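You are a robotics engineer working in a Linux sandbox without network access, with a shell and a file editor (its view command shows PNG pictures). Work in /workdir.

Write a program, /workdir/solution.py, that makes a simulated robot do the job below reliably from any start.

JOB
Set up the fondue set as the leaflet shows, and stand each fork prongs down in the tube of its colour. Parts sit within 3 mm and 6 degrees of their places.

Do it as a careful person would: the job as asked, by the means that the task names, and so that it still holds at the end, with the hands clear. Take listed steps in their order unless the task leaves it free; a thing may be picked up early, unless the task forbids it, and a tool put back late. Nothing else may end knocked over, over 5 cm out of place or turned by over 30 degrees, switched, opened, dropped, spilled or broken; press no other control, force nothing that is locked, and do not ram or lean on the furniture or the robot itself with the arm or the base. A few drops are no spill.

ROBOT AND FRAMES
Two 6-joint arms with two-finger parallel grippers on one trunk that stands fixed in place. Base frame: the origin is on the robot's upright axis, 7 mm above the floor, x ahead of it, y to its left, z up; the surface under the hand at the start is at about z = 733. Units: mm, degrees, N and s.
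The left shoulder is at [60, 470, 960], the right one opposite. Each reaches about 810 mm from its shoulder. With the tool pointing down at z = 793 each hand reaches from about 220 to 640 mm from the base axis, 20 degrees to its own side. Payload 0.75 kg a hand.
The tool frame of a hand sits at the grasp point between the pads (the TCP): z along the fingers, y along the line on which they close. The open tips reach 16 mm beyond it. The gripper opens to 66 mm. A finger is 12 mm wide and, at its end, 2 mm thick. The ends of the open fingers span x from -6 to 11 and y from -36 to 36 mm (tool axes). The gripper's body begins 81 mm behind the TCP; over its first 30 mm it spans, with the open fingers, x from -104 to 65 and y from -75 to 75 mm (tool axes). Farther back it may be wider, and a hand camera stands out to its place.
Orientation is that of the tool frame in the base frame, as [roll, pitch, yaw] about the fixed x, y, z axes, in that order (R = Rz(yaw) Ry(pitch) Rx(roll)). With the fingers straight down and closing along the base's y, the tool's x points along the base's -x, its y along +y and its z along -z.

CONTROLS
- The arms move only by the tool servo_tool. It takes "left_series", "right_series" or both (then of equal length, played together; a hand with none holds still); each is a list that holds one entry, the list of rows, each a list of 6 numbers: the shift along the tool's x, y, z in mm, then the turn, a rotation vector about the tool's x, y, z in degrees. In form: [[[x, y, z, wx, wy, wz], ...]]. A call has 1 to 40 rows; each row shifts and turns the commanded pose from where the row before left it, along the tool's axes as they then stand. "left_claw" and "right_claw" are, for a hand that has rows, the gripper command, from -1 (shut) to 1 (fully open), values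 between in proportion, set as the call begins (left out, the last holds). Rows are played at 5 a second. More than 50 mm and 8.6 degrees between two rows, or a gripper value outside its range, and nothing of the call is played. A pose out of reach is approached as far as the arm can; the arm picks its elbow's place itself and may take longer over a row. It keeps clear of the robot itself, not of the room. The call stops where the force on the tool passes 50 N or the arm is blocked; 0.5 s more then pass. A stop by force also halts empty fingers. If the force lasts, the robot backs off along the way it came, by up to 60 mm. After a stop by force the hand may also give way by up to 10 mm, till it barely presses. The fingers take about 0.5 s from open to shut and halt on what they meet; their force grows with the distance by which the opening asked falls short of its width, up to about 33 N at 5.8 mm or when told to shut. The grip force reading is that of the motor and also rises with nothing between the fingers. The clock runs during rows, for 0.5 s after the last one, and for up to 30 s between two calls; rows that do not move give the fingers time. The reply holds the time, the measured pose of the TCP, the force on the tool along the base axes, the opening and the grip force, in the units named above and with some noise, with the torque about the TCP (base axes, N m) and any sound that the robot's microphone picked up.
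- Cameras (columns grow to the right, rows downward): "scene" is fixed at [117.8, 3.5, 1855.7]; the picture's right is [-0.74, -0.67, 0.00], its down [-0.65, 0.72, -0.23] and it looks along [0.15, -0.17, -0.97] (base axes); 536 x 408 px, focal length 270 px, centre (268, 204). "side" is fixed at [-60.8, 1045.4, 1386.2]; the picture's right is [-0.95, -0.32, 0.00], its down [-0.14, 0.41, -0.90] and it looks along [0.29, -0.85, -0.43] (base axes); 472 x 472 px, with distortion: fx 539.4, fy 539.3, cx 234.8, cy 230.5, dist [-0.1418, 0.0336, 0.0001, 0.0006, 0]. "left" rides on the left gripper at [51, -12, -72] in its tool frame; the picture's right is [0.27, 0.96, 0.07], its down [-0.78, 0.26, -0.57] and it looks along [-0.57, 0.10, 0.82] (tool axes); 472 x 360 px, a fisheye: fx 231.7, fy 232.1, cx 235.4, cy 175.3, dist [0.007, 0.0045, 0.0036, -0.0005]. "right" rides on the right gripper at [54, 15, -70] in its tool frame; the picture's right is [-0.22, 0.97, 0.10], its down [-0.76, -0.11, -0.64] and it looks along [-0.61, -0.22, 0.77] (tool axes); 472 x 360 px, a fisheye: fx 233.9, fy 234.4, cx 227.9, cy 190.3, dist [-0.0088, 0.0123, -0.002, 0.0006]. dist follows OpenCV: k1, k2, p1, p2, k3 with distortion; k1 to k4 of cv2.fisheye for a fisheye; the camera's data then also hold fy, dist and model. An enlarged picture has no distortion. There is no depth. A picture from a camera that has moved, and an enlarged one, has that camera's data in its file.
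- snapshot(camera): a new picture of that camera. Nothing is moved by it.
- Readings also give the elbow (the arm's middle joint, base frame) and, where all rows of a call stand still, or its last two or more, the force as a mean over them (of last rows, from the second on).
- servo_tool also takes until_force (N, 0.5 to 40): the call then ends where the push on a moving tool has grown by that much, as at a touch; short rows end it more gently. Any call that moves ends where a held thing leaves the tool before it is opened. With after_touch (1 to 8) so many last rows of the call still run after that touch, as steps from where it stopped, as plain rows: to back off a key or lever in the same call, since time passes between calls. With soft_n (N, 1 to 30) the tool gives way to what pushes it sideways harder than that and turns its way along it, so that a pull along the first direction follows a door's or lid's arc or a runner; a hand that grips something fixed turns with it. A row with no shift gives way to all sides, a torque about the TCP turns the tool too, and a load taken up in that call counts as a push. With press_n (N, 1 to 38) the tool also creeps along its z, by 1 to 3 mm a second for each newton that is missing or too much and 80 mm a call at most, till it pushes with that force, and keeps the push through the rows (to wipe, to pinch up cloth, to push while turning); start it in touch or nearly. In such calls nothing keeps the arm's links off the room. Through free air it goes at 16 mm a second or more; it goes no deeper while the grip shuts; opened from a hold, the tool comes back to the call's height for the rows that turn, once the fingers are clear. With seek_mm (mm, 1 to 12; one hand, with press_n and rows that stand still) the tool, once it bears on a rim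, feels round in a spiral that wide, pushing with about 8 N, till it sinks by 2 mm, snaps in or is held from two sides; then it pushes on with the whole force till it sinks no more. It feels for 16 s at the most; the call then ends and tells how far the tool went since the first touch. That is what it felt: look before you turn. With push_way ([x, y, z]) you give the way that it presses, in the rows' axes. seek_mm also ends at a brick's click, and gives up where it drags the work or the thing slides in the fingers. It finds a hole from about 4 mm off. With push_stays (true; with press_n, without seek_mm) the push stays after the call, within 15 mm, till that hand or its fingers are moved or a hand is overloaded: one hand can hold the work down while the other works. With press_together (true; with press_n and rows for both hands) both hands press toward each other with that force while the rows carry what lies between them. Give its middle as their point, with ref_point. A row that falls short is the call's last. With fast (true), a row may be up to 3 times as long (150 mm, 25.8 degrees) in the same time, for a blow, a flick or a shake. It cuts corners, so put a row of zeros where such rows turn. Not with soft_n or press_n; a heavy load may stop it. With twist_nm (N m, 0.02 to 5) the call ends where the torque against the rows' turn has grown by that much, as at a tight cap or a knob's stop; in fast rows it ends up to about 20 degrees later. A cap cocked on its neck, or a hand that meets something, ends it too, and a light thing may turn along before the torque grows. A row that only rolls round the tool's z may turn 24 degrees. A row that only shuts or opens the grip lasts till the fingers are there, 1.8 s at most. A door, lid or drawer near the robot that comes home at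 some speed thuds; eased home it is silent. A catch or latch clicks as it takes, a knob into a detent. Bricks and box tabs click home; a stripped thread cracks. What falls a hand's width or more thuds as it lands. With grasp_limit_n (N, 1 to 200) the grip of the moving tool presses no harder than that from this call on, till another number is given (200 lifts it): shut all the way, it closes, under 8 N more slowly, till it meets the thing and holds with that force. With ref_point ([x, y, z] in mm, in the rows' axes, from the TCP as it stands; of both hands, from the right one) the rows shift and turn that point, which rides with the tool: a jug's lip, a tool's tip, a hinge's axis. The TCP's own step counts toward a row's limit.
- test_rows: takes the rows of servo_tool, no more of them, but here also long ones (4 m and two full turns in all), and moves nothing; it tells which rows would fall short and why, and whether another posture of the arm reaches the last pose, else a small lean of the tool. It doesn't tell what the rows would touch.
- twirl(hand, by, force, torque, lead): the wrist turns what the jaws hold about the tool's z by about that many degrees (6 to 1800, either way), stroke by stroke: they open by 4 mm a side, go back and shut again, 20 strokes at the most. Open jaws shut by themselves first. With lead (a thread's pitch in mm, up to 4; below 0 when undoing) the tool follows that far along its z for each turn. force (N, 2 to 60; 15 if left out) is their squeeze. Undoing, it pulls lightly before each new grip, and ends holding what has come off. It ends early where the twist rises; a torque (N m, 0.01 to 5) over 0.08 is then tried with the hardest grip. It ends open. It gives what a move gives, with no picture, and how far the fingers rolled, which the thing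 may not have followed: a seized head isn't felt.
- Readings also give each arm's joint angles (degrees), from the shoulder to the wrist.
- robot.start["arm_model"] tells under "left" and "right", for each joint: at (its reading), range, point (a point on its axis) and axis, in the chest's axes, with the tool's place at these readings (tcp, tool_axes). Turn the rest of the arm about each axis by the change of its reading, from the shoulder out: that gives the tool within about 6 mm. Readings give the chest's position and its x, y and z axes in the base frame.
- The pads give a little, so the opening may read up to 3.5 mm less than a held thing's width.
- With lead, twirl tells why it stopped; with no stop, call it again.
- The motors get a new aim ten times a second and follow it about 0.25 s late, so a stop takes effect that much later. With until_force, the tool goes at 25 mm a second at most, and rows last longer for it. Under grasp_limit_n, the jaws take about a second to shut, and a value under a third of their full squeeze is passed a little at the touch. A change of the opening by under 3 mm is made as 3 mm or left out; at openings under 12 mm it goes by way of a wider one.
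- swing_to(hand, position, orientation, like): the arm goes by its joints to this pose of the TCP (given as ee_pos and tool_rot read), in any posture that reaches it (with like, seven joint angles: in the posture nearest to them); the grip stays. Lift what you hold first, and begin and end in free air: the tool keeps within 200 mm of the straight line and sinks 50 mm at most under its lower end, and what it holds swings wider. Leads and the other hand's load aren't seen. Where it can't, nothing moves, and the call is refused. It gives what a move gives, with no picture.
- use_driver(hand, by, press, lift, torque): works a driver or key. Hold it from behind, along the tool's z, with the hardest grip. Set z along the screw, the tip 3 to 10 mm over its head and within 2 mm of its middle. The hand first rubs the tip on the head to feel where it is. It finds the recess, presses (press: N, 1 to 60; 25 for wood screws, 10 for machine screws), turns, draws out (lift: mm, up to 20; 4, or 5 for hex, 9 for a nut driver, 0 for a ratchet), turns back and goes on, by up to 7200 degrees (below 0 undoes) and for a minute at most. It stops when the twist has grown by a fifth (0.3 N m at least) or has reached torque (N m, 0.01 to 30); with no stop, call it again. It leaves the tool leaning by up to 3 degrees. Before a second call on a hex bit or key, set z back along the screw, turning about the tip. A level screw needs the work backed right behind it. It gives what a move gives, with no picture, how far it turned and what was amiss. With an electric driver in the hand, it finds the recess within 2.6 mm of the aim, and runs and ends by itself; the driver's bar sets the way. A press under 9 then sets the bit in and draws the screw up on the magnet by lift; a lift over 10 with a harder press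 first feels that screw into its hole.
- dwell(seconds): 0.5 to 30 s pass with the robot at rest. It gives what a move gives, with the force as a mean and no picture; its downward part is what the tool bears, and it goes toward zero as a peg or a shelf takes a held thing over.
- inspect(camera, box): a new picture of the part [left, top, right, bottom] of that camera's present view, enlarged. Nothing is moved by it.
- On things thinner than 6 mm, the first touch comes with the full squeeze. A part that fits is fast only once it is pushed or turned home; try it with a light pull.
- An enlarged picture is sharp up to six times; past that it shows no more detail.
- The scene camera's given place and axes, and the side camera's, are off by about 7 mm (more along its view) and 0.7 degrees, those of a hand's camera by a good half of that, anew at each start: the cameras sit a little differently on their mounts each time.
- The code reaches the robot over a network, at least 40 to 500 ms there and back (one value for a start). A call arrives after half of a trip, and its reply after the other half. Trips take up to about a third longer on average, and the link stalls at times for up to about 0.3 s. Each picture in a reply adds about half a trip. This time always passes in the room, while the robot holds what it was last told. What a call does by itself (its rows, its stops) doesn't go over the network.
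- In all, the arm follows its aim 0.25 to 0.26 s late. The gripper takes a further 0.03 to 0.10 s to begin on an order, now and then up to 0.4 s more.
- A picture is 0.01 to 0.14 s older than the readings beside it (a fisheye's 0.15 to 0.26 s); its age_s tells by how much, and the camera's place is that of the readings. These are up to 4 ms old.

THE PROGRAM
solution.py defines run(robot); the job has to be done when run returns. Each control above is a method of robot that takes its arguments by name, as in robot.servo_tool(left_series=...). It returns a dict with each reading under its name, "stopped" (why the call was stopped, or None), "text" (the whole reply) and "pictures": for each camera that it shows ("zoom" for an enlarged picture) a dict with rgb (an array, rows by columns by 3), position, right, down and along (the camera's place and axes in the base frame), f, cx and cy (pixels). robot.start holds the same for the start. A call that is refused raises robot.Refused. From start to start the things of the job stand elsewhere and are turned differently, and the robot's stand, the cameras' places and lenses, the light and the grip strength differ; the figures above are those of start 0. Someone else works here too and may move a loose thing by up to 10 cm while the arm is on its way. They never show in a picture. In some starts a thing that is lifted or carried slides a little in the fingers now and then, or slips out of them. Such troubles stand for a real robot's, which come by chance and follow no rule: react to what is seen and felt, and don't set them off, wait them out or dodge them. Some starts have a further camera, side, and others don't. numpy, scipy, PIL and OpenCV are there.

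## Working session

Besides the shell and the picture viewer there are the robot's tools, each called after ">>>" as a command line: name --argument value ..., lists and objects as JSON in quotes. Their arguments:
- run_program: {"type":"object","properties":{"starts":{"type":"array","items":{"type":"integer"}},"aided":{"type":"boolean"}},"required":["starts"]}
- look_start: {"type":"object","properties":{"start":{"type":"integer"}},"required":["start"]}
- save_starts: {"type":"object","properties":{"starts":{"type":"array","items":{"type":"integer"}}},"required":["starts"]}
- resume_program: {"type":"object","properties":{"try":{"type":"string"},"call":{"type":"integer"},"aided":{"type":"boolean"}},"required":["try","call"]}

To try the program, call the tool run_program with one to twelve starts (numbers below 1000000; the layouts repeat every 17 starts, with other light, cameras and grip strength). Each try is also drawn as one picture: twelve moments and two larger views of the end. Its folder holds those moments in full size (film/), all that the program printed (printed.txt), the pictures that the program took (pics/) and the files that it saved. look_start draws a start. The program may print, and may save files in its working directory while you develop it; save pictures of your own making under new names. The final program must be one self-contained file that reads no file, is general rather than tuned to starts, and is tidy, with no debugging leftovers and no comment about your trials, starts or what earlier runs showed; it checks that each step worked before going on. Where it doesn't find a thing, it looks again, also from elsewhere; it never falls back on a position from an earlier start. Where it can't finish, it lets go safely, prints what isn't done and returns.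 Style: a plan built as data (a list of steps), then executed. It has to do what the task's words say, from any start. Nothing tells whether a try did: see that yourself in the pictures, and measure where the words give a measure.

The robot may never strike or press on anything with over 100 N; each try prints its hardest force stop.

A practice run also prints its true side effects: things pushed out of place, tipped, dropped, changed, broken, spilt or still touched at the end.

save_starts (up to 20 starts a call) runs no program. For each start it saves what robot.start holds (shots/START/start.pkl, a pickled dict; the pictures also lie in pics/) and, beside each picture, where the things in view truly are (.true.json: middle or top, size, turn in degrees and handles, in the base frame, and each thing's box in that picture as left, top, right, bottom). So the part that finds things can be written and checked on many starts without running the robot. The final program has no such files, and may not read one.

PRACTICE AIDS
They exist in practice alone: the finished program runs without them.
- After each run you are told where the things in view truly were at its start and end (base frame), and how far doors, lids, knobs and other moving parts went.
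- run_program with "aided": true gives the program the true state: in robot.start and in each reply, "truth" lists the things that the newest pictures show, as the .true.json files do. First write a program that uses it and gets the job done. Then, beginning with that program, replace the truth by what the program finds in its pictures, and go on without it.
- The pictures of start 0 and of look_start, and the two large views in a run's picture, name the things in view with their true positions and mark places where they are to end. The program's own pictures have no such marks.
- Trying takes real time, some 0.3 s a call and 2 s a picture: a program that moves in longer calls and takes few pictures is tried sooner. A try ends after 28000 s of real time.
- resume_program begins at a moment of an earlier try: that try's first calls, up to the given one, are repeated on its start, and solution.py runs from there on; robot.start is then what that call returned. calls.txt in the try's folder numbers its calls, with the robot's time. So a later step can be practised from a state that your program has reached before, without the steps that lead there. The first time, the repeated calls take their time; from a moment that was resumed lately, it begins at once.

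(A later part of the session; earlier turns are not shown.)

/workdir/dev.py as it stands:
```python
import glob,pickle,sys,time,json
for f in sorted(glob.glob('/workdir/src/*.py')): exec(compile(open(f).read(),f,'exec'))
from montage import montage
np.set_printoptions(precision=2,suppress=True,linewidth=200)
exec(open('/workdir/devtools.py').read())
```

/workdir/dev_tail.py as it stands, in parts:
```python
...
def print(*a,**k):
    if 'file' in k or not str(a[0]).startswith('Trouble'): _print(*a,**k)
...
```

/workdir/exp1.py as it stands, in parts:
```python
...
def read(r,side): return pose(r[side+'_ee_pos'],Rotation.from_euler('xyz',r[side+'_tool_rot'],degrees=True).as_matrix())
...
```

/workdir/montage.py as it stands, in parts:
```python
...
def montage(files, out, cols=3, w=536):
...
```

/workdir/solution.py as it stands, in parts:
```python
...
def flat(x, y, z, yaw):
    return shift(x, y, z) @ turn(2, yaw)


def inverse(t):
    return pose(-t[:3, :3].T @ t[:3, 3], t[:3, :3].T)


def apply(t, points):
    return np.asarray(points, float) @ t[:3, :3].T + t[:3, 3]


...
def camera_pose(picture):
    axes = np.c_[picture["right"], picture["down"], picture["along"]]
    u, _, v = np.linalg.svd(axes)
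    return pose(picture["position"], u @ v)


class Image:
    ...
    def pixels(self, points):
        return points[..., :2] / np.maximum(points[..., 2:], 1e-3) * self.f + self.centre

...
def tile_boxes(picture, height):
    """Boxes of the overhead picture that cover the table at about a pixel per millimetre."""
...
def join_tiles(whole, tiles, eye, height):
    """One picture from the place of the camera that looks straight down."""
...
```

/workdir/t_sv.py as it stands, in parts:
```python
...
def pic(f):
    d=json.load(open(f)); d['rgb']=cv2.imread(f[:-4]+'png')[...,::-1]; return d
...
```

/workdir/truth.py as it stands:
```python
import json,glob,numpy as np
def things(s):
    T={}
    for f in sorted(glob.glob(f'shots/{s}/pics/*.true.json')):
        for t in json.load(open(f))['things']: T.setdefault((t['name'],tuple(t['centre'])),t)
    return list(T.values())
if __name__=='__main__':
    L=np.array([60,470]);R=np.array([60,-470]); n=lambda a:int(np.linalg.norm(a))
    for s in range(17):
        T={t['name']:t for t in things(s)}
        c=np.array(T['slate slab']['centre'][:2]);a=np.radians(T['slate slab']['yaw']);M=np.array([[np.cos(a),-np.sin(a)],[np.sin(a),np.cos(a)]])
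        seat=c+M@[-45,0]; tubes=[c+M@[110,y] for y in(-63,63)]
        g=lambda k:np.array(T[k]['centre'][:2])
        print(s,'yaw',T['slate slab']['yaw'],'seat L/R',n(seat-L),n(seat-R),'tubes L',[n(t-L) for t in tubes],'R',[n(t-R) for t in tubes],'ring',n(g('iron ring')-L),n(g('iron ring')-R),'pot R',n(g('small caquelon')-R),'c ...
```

View /workdir/m.png

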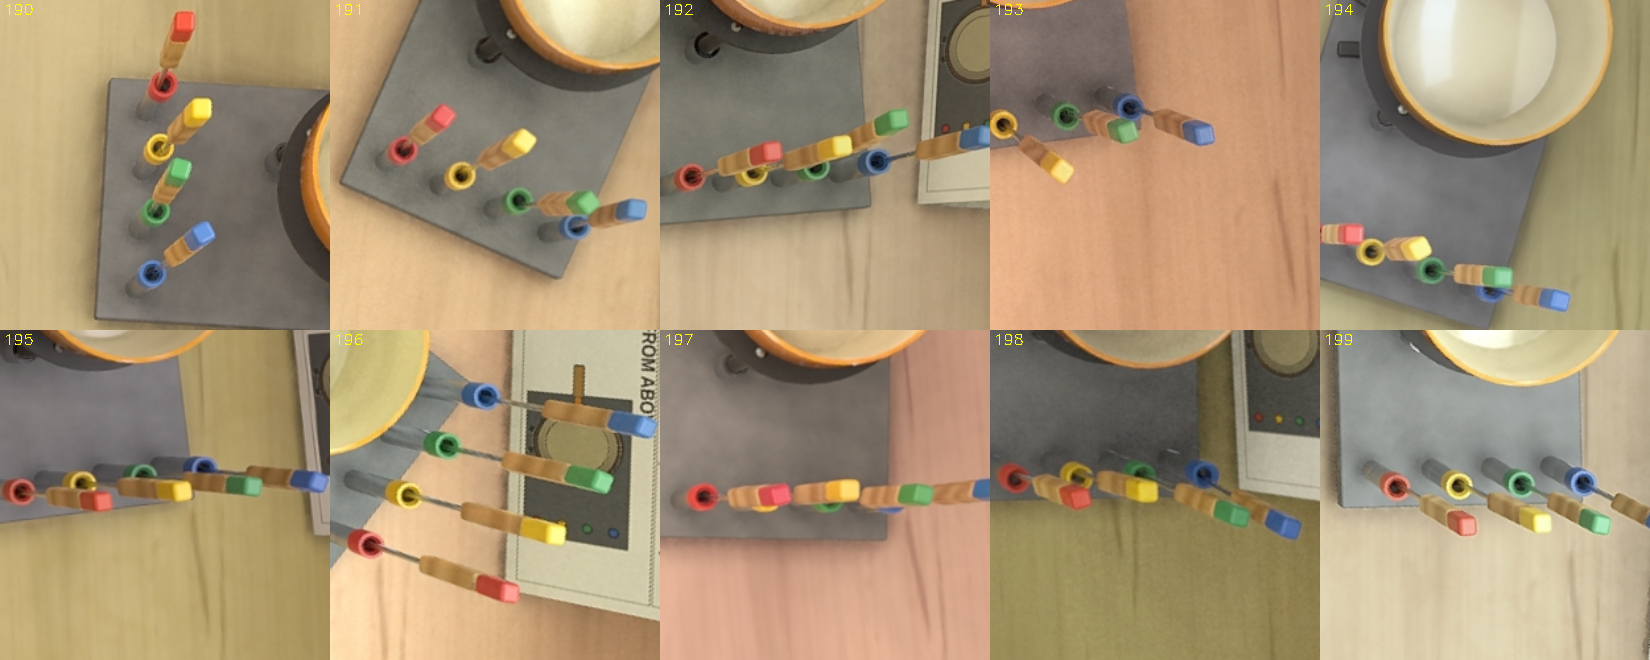

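View /workdir/runs/076_start193/film.png

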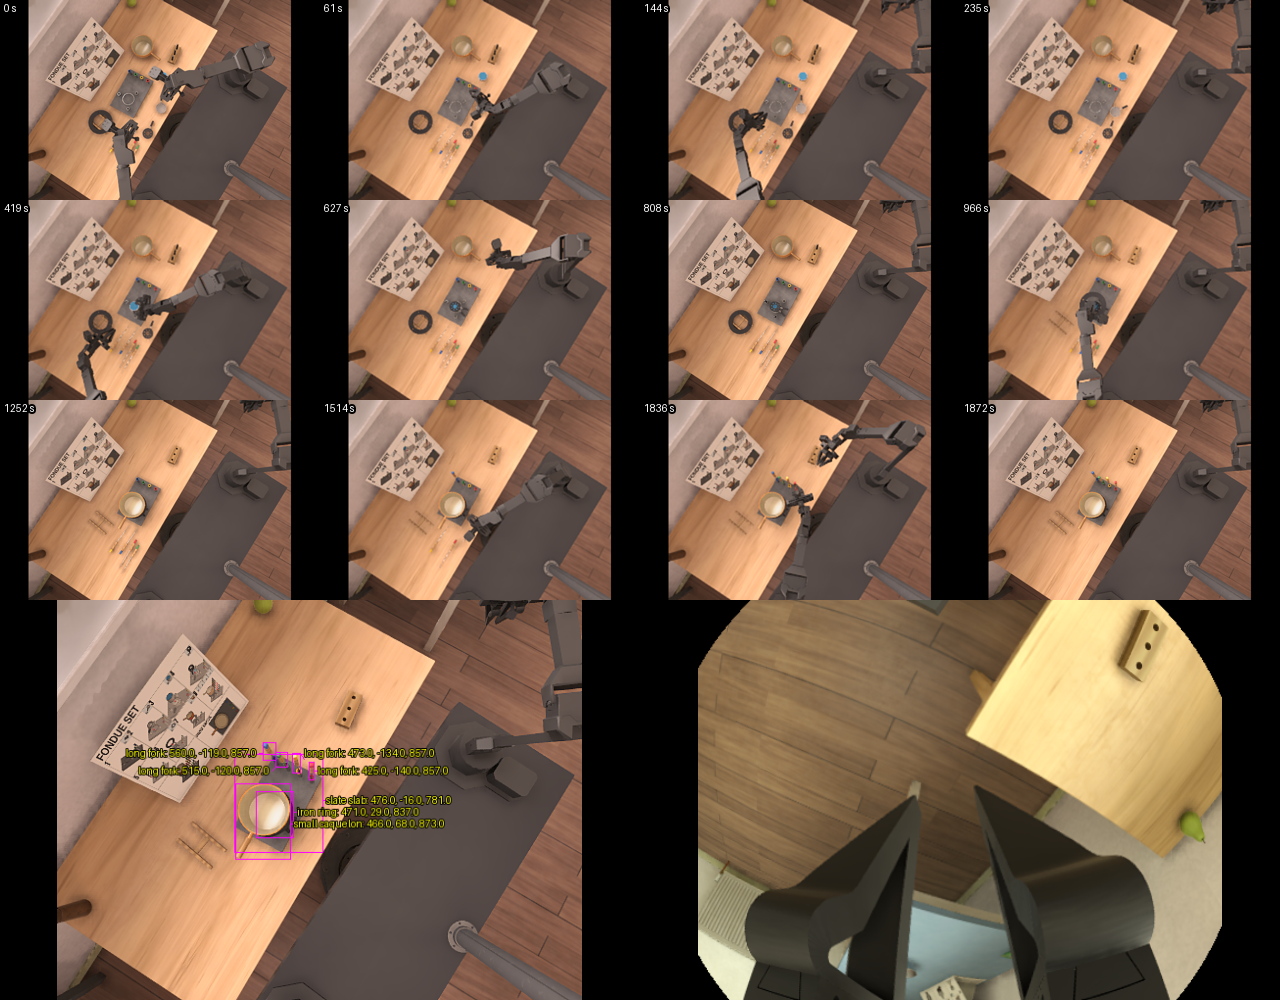

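View /workdir/runs/076_start194/film.png

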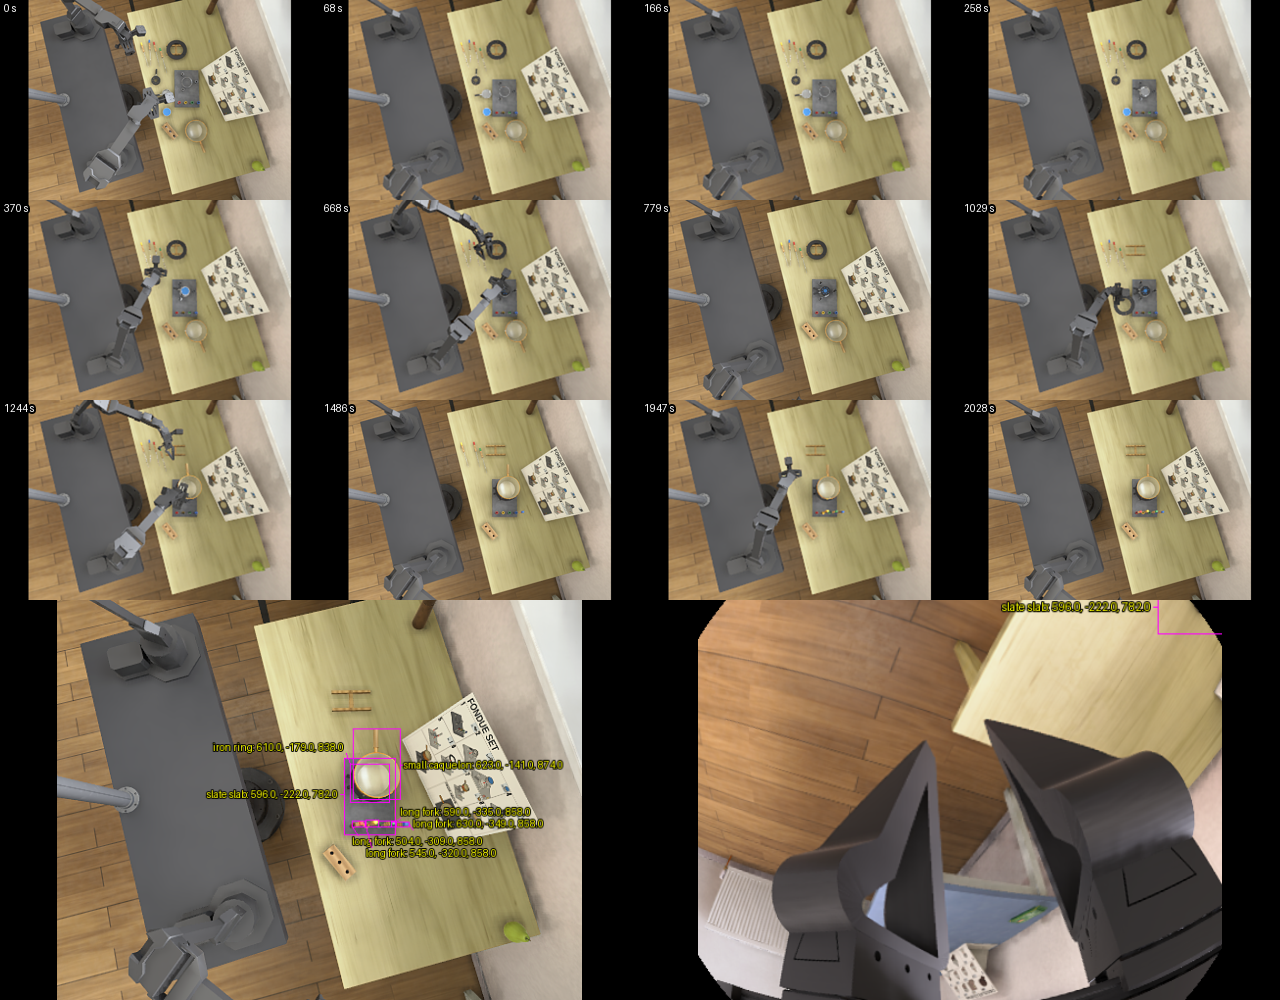

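```bash
cd /workdir && for s in 193 194 198; do echo == $s; ls runs/076_start$s | head; ls runs/076_start$s/pics | wc -l; head -c 600 runs/076_start$s/calls.txt; echo; grep -n -i "left the tool\|stopped" runs/076_start$s/calls.txt | cut -c1-220 | head -20; done; cat fk.py
```

```text
== 193
calls.txt
film
film.png
pics
printed.txt
solution.py
954
1 2.9 s swing_to
2 5.7 s swing_to
3 6.0 s snapshot
4 6.5 s inspect
5 7.0 s inspect
6 7.4 s inspect
7 7.9 s inspect
8 8.4 s inspect
9 8.8 s inspect
10 9.3 s inspect
11 9.8 s inspect
12 10.2 s inspect
13 10.7 s inspect
14 11.2 s inspect
15 11.6 s inspect
16 37.8 s servo_tool
17 39.8 s servo_tool
18 41.1 s dwell
19 41.4 s inspect
20 43.4 s servo_tool
21 44.7 s dwell
22 45.0 s inspect
23 47.2 s servo_tool
24 48.5 s dwell
25 48.8 s inspect
26 50.6 s servo_tool
27 55.1 s dwell
28 55.5 s inspect
29 61.2 s servo_tool
30 62.6 s dwell
31 62.9 s inspect
32 63.6 s snapshot
33 64.1 s inspect
34 64.6 s insp
== 194
calls.txt
film
film.png
pics
printed.txt
solution.py
1012
1 2.6 s swing_to
2 5.5 s swing_to
3 5.7 s snapshot
4 6.0 s inspect
5 6.3 s inspect
6 6.6 s inspect
7 6.9 s inspect
8 7.2 s inspect
9 7.5 s inspect
10 7.8 s inspect
11 8.1 s inspect
12 8.4 s inspect
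13 8.7 s inspect
14 9.0 s inspect
15 9.3 s inspect
16 35.2 s servo_tool
17 37.1 s servo_tool
18 38.3 s dwell
19 38.5 s inspect
20 40.5 s servo_tool
21 41.7 s dwell
22 41.9 s inspect
23 44.0 s servo_tool
24 45.2 s dwell
25 45.4 s inspect
26 47.0 s servo_tool
27 51.6 s dwell
28 51.8 s inspect
29 56.6 s servo_tool
30 57.8 s dwell
31 58.0 s inspect
32 58.6 s snapshot
33 58.9 s inspect
34 59.2 s inspect

== 198
calls.txt
film
film.png
pics
printed.txt
solution.py
898
1 2.8 s swing_to
2 5.7 s swing_to
3 5.8 s snapshot
4 6.0 s inspect
5 6.2 s inspect
6 6.4 s inspect
7 6.6 s inspect
8 6.8 s inspect
9 7.1 s inspect
10 7.3 s inspect
11 7.5 s inspect
12 7.7 s inspect
13 32.1 s servo_tool
14 33.9 s servo_tool
15 35.0 s dwell
16 35.3 s inspect
17 37.2 s servo_tool
18 38.3 s dwell
19 38.5 s inspect
20 40.4 s servo_tool
21 41.5 s dwell
22 41.7 s inspect
23 43.2 s servo_tool
24 48.1 s dwell
25 48.3 s inspect
26 49.3 s snapshot
27 49.5 s inspect
28 49.7 s inspect
29 49.9 s inspect
30 50.1 s inspect
31 50.3 s inspect
32 50.5 s inspect
33 50.8 s inspect
34 51.0 s inspec
import sys
argv=sys.argv; __name__='x'
exec(open('t_sv.py').read())
ims=[]
for d in sorted(glob.glob(f'runs/{argv[1]}_start*')):
    s=d.split('start')[1]
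    fs=sorted(glob.glob(d+'/pics/*.json'),key=lambda f:int(os.path.basename(f).split('_')[0])); i=[i for i,f in enumerate(fs) if 'scene' in f][-1]
    whole=pic(fs[i]); m=len(tile_boxes(whole,733)); cam=camera_pose(whole)
    im=join_tiles(whole,[pic(f) for f in fs[i+1:i+1+m]],cam,733); t=next(t for t in truth.things(int(s)%17) if t['name']=='slate slab')
    c=apply(flat(*t['centre'],t['yaw']),(112,0,100)); p=im.pixels(apply(inverse(cam@im.turned),c[None]))[0].astype(int); r=125
    o=cv2.resize(np.ascontiguousarray((255*(im.rgb[p[1]-r:p[1]+r,p[0]-r:p[0]+r,::-1]/255.)**.8).astype('u1')),(330,330)); cv2.putText(o,s,(3,14),0,.5,(0,255,255),1); ims.append(o)
montage(ims,'m.png',5,330)
```

```bash
cd /workdir && cmp solution.py solution_v076.py && cat > fk2.py <<'E'
import sys
argv=sys.argv; __name__='x'
exec(open('t_sv.py').read())
ends={'193':(476,-16,781,-83),'194':(596,-222,782,-108),'199':(592,-117,782,-88),'197':(589,-117,780,-91),'192':(527,-100,776,-85)}
ims=[]
for s,e in ends.items():
    d=f'runs/076_start{s}'
    fs=sorted(glob.glob(d+'/pics/*.json'),key=lambda f:int(os.path.basename(f).split('_')[0])); i=[i for i,f in enumerate(fs) if 'scene' in f][-1]
    whole=pic(fs[i]); m=len(tile_boxes(whole,733)); cam=camera_pose(whole)
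    im=join_tiles(whole,[pic(f) for f in fs[i+1:i+1+m]],cam,733)
    c=apply(flat(*e),(112,0,100)); p=im.pixels(apply(inverse(cam@im.turned),c[None]))[0].astype(int); r=170
    o=cv2.resize(np.ascontiguousarray((255*(im.rgb[max(0,p[1]-r):p[1]+r,max(0,p[0]-r):p[0]+r,::-1]/255.)**.8).astype('u1')),(450,450)); cv2.putText(o,s,(3,14),0,.5,(0,255,255),1); ims.append(o)
montage(ims,'m1.png',3,450)
E
python3 fk2.py
cat > seq.py <<'E'
import sys
argv=sys.argv; __name__='x'
exec(open('t_sv.py').read())
d=argv[1]
fs=sorted(glob.glob(d+'/pics/*.json'),key=lambda f:int(os.path.basename(f).split('_')[0]))
ims=[]
for i,f in enumerate(fs):
    if 'scene' not in f or i<4: continue
    try:
        whole=pic(f); m=len(tile_boxes(whole,733)); cam=camera_pose(whole)
        im=join_tiles(whole,[pic(g) for g in fs[i+1:i+1+m]],cam,733)
    except Exception as e:
        continue
    c=np.array([450,-80,740.]); p=im.pixels(apply(inverse(cam@im.turned),c[None]))[0].astype(int); r=480
    o=cv2.resize(np.ascontiguousarray(im.rgb[max(0,p[1]-r):p[1]+r,max(0,p[0]-r):p[0]+r,::-1].astype('u1')),(380,380),interpolation=cv2.INTER_AREA); cv2.putText(o,os.path.basename(f).split('_')[0],(3,14),0,.5,(0,255,255),1); ims.append(o)
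print(len(ims)); montage(ims,argv[2],5,380)
E
python3 seq.py runs/076_start193 q193.png; python3 seq.py runs/076_start194 q194.png; python3 seq.py runs/076_start198 q198.png
```

```text
17
17
18
```

View /workdir/m1.png

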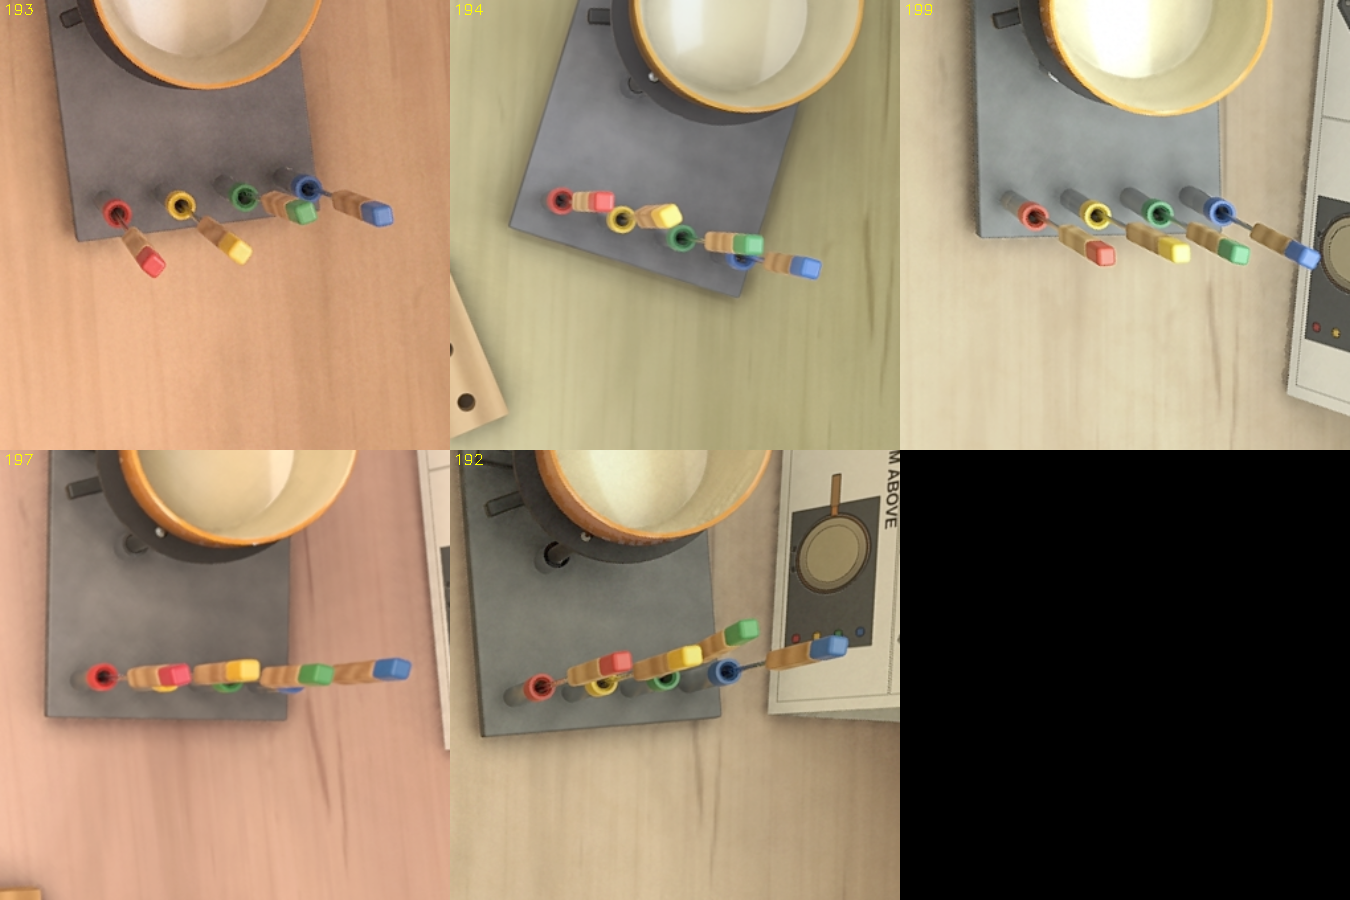

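View /workdir/q193.png

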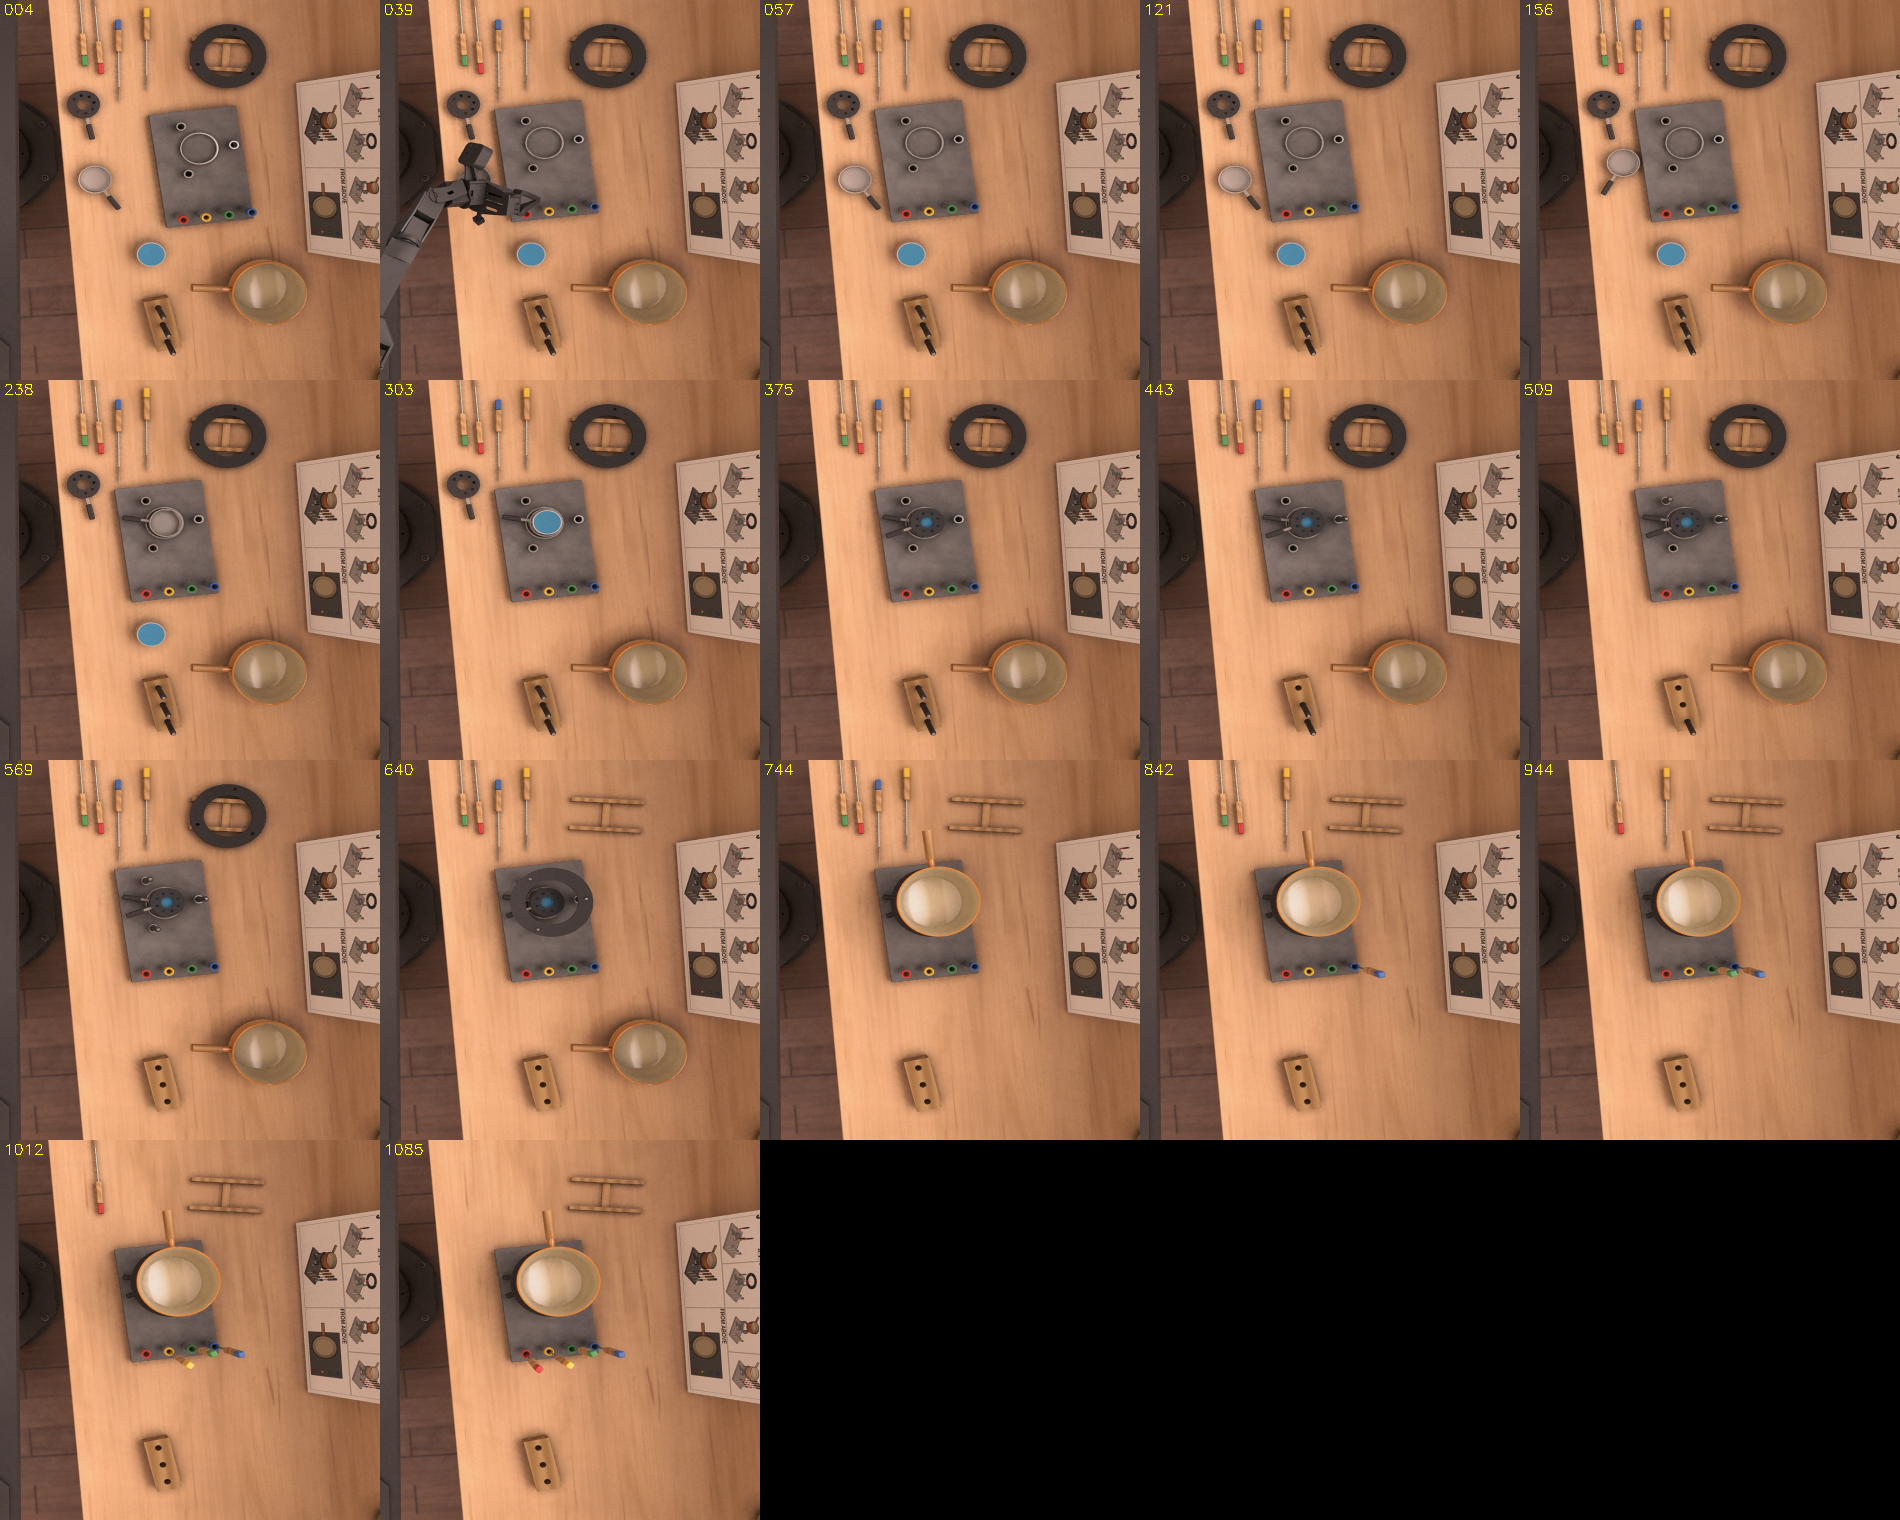

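```bash
cd /workdir && python3 - <<'E'
import cv2
for s in (194,198):
    im=cv2.imread(f'q{s}.png'); cv2.imwrite(f'q{s}s.jpg',cv2.resize(im,None,fx=.75,fy=.75,interpolation=cv2.INTER_AREA),[1,88])
E
```

```text
(no output)
```

View /workdir/q194s.jpg

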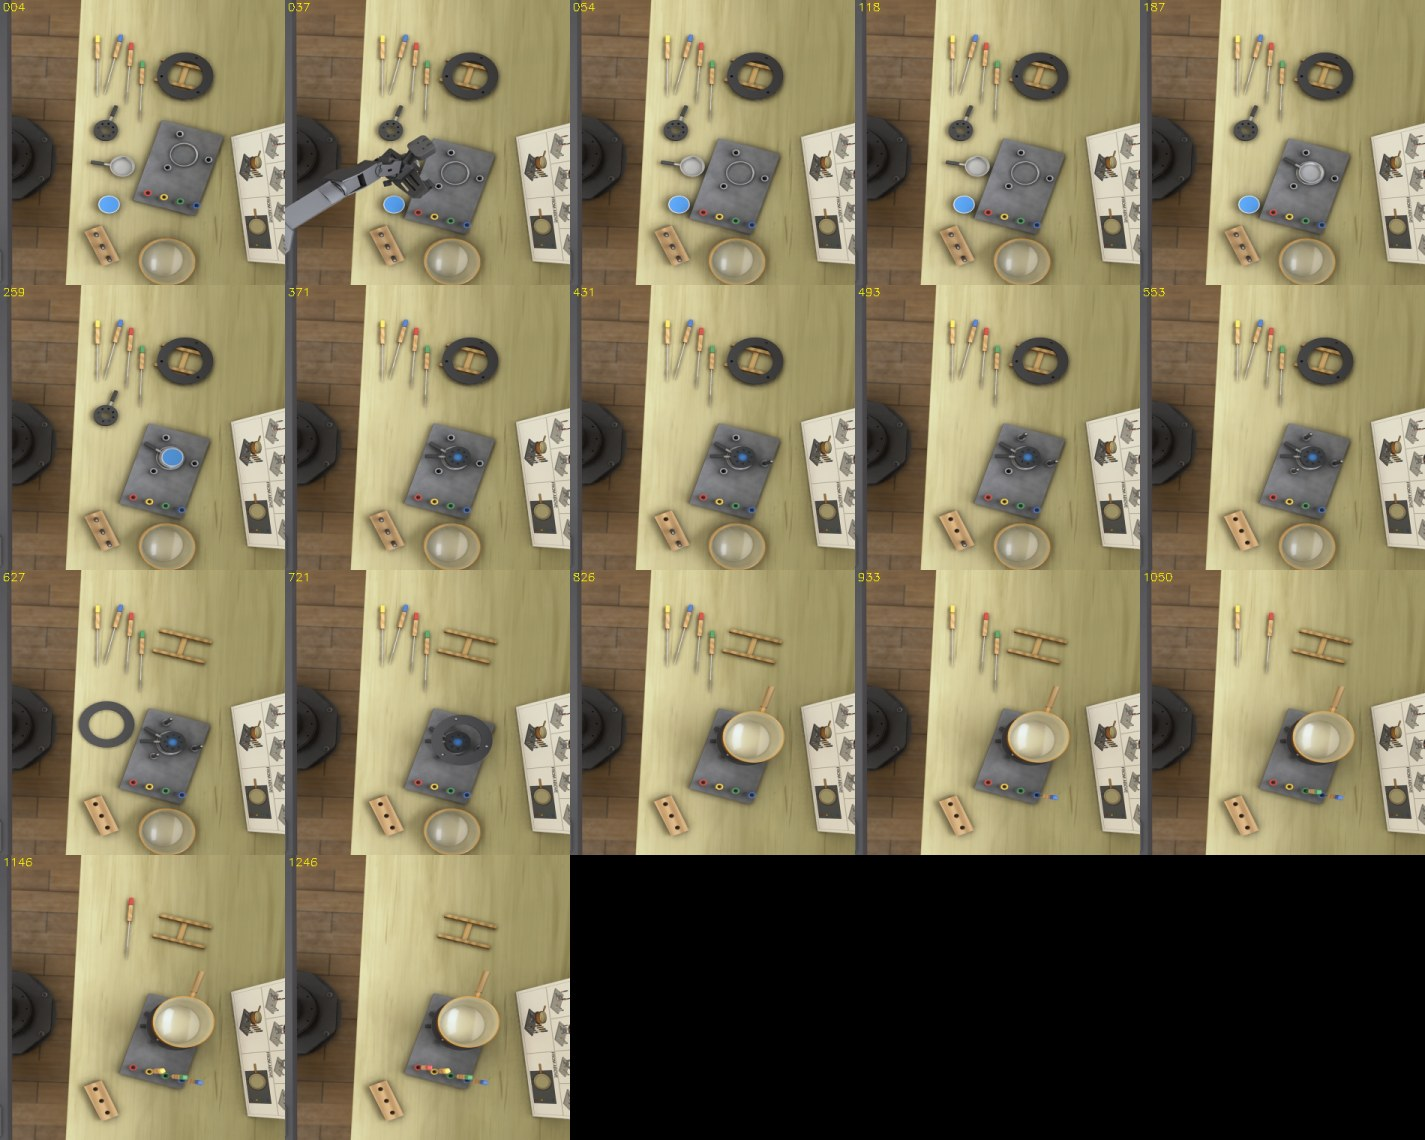

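View /workdir/q198s.jpg

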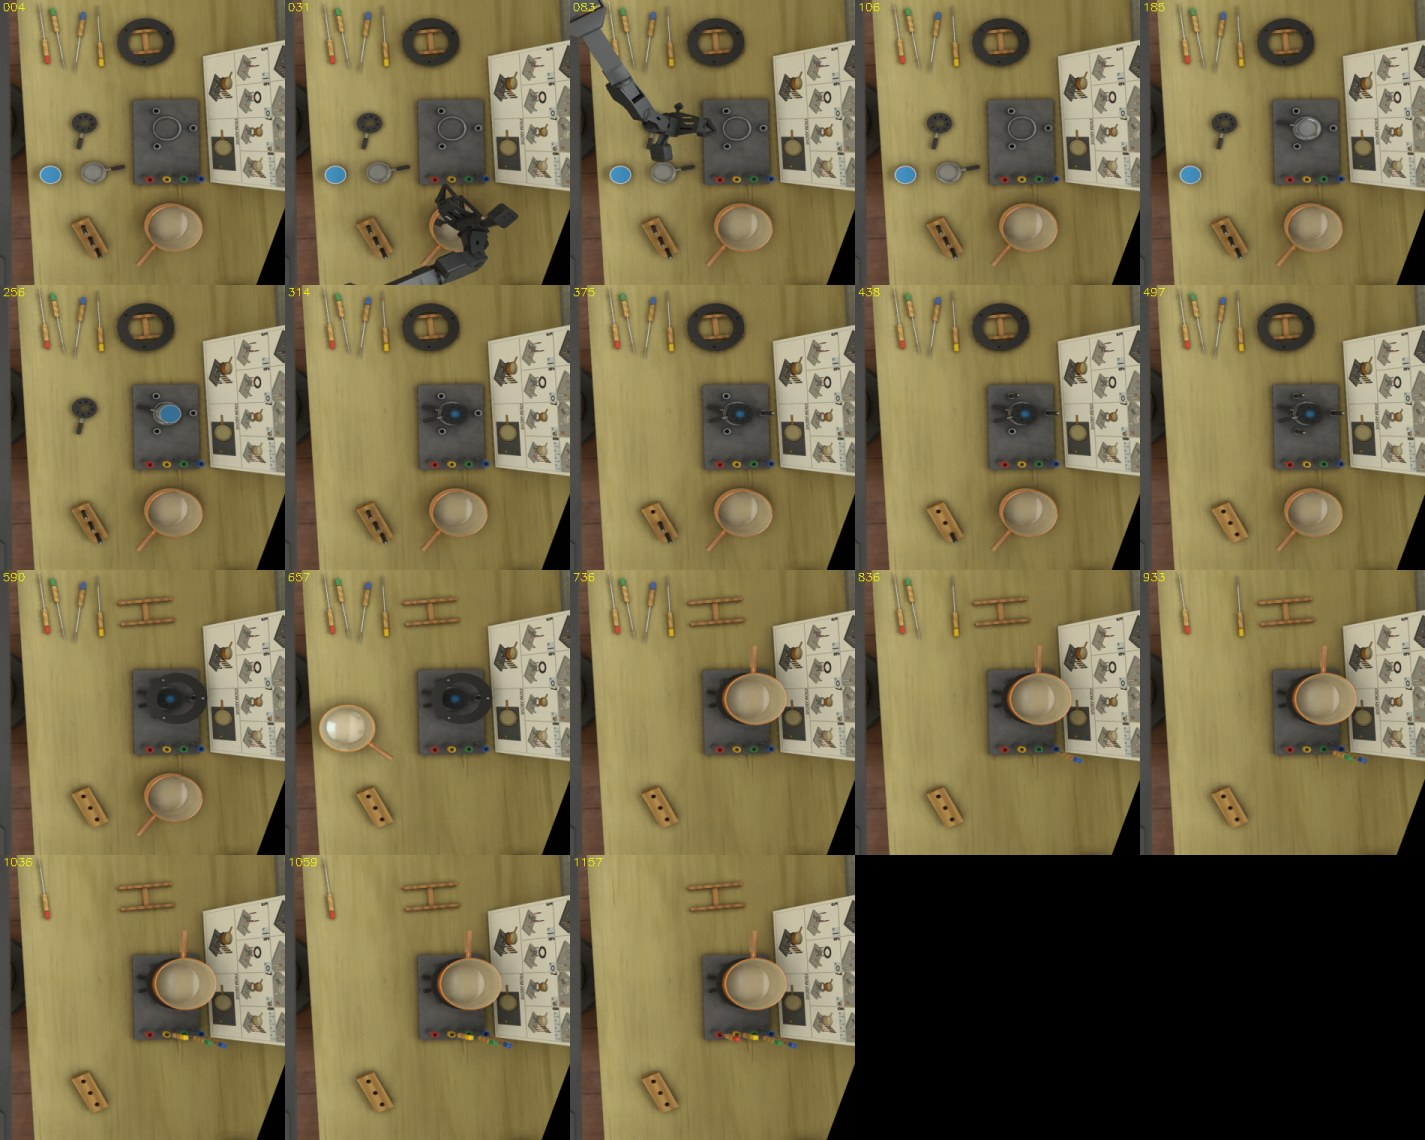

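```bash
cd /workdir && cmp solution.py runs/076_start190/solution.py && echo same-as-run
grep -n -i -E "trial|debug|todo|earlier run|truth|pickle|imwrite|\bopen\(|start [0-9]" solution.py | head
grep -n "^import\|^from\|print(" solution.py
python3 - <<'E'
import numpy as np
D={190:((547,-91,776,177),[(651,-64,794),(537,-57,794),(588,-160,794)],(760,767,779,832,868)),
191:((516,-205,775,-113),[(481,-204,793),(525,-98,793),(594,-189,793)],(759,766,778,831,867)),
192:((527,-100,776,-85),[(495,-115,794),(485,-1,794),(588,-50,794)],(761,768,779,832,868)),
193:((476,-16,781,-83),[(536,36,799),(431,82,799),(445,-32,799)],(766,773,784,837,873)),
194:((596,-222,782,-108),[(673,-199,800),(595,-114,800),(561,-223,800)],(767,774,785,838,874)),
195:((553,-72,778,-83),[(521,-89,796),(509,26,796),(613,-20,796)],(763,770,781,834,870)),
196:((534,-162,774,-38),[(433,-124,792),(523,-195,792),(539,-82,792)],(759,766,777,830,866)),
197:((589,-117,780,-91),[(656,-73,798),(558,-14,798),(556,-128,798)],(764,771,783,836,872)),
198:((603,-80,782,-89),[(668,-34,800),(569,21,800),(570,-93,800)],(766,773,785,838,874)),
199:((592,-117,782,-88),[(559,-130,800),(556,-16,800),(656,-70,800)],(766,773,785,838,874))}
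S=np.array([(-45+66*np.cos(a),66*np.sin(a)) for a in np.radians([90,210,330])])
for s,((x,y,z,a),legs,h) in D.items():
    c,n=np.cos(np.radians(a)),np.sin(np.radians(a))
    e=[np.hypot(*(S-(c*(p-x)+n*(q-y),-n*(p-x)+c*(q-y))).T).min() for p,q,_ in legs]
    print(s,'legs',np.round(e,1),[l[2]-z-18 for l in legs],'heights',np.array(h)-z-(-16,-9,3,56,92))
E
tail -75 solution.py
```

```text
same-as-run
7:import contextlib
8:import functools
9:import itertools
10:import math
11:from dataclasses import dataclass, field, replace
13:import cv2
14:import numpy as np
15:from scipy.linalg import block_diag
16:from scipy.spatial.transform import Rotation
2623:        print(f"Trouble: {trouble}.")
2651:        print("Not done: everything, since the slab wasn't found.")
2660:    print("Not done: " + "; ".join(undone) + "." if undone else "The fondue set is set up.")
190 legs [0.7 0.6 0.9] [0, 0, 0] heights [0 0 0 0 0]
191 legs [0.7 0.5 0.5] [0, 0, 0] heights [0 0 0 0 0]
192 legs [0.2 0.2 1. ] [0, 0, 0] heights [1 1 0 0 0]
193 legs [0.7 0.7 0.3] [0, 0, 0] heights [1 1 0 0 0]
194 legs [0.7 1.3 0.4] [0, 0, 0] heights [1 1 0 0 0]
195 legs [1.2 1.4 0.7] [0, 0, 0] heights [1 1 0 0 0]
196 legs [1.1 0.6 0.3] [0, 0, 0] heights [1 1 0 0 0]
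197 legs [0.3 0.4 0.6] [0, 0, 0] heights [0 0 0 0 0]
198 legs [0.3 1.  0.3] [0, 0, 0] heights [0 0 0 0 0]
199 legs [0.5 0.5 0.5] [0, 0, 0] heights [0 0 0 0 0]
                        arm.straight(shift(z=rise) @ start)
                self.swing_away(arm)


# ---------------------------------------------------------------------------
# The plan, and carrying it out
# ---------------------------------------------------------------------------

TRIES = 8


def make_plan(world, tubes):
    """The steps of the leaflet. Sockets and tubes are filled from the far side to the near one."""
    def farness(place):
        return -norm((world.slab.pose @ place)[:2, 3] - world.arms[0].shoulder[:2, 3])

    seat = SEAT @ FLOOR
    cup = Step("set the burner cup in its seat", [world.cup], seat @ turn(2, -15), 6, 1)
    tin = Step("put the fuel tin in the cup", [world.tin], seat @ shift(z=4), 18, 2, (cup,), allowed=(6, 6))
    cover = Step("put the cover on the burner", [world.cover], seat @ flat(0, 0, 22, 15), 10, 3, (cup, tin))
    legs = [Step("stand a leg in its socket", world.legs, socket @ FLOOR, 23, 4, allowed=(7, 12))
            for socket in sorted(SOCKETS, key=farness)]
    ring = Step("set the iron ring on the legs", [world.ring], seat @ shift(z=80), 9, 5, tuple(legs),
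                (cup, cover), allowed=(3, 4))
    pot = Step("set the caquelon on the ring", [world.pot], seat @ shift(z=85), 7, 6, (ring,))
    forks = [Step(f"stand the {fork.name} in its tube", [fork], tubes[fork.colour] @ FLOOR, 70, 7,
                  play=3.0, allowed=(25, 20))
             for fork in sorted(world.forks, key=lambda fork: farness(tubes[fork.colour]))]
    return [cup, tin, cover, *legs, ring, pot, *forks]


def attempt(worker, action, *arguments):
    """The result of an action, or None after a trouble, from which the worker then recovers."""
    troubles = (Trouble, worker.robot.Refused, np.linalg.LinAlgError)
    try:
        return action(*arguments)
    except troubles as trouble:
        print(f"Trouble: {trouble}.")
    for remedy in (worker.recover, worker.recover, worker.recover, worker.retreat):
        with contextlib.suppress(*troubles):
            remedy()
            break
    return None


def judge(plan):
    """A step is done if its part shows in its place. If not, it is checked and done anew while tries are left."""
    for step in reversed(plan):
        part = step.part = step.part if step.part and step.part.seated else None
        built = [later for later in plan if later.part and later.needs(step)]
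        step.riders = tuple(later for later in built if part and part.kind.has_handle and step in later.guides)
        step.above = tuple(later for later in built if later not in step.riders)
        step.done = bool(part) and (step.tries == TRIES or step.passes() and not part.faded)


def next_step(plan):
    ready = [step for step in plan
             if not step.done and step.tries < TRIES and all(other.done for other in step.guides + step.after)]
    return min(ready, key=lambda step: (step.stage, step.tries // 2), default=None)


def run(robot):
    worker = Worker(robot)
    tubes = next(filter(None, (attempt(worker, worker.prepare) for _ in range(TRIES))), None)
    if not tubes:
        print("Not done: everything, since the slab wasn't found.")
        return
    plan = make_plan(worker.world, tubes)
    while step := next_step(plan):
        step.tries += 1
        attempt(worker, worker.install, step, plan)
        attempt(worker, worker.look_over)
        judge(plan)
    undone = [step.text for step in plan if not step.part or step.part.faded or step.error() > 1]
    print("Not done: " + "; ".join(undone) + "." if undone else "The fondue set is set up.")
```

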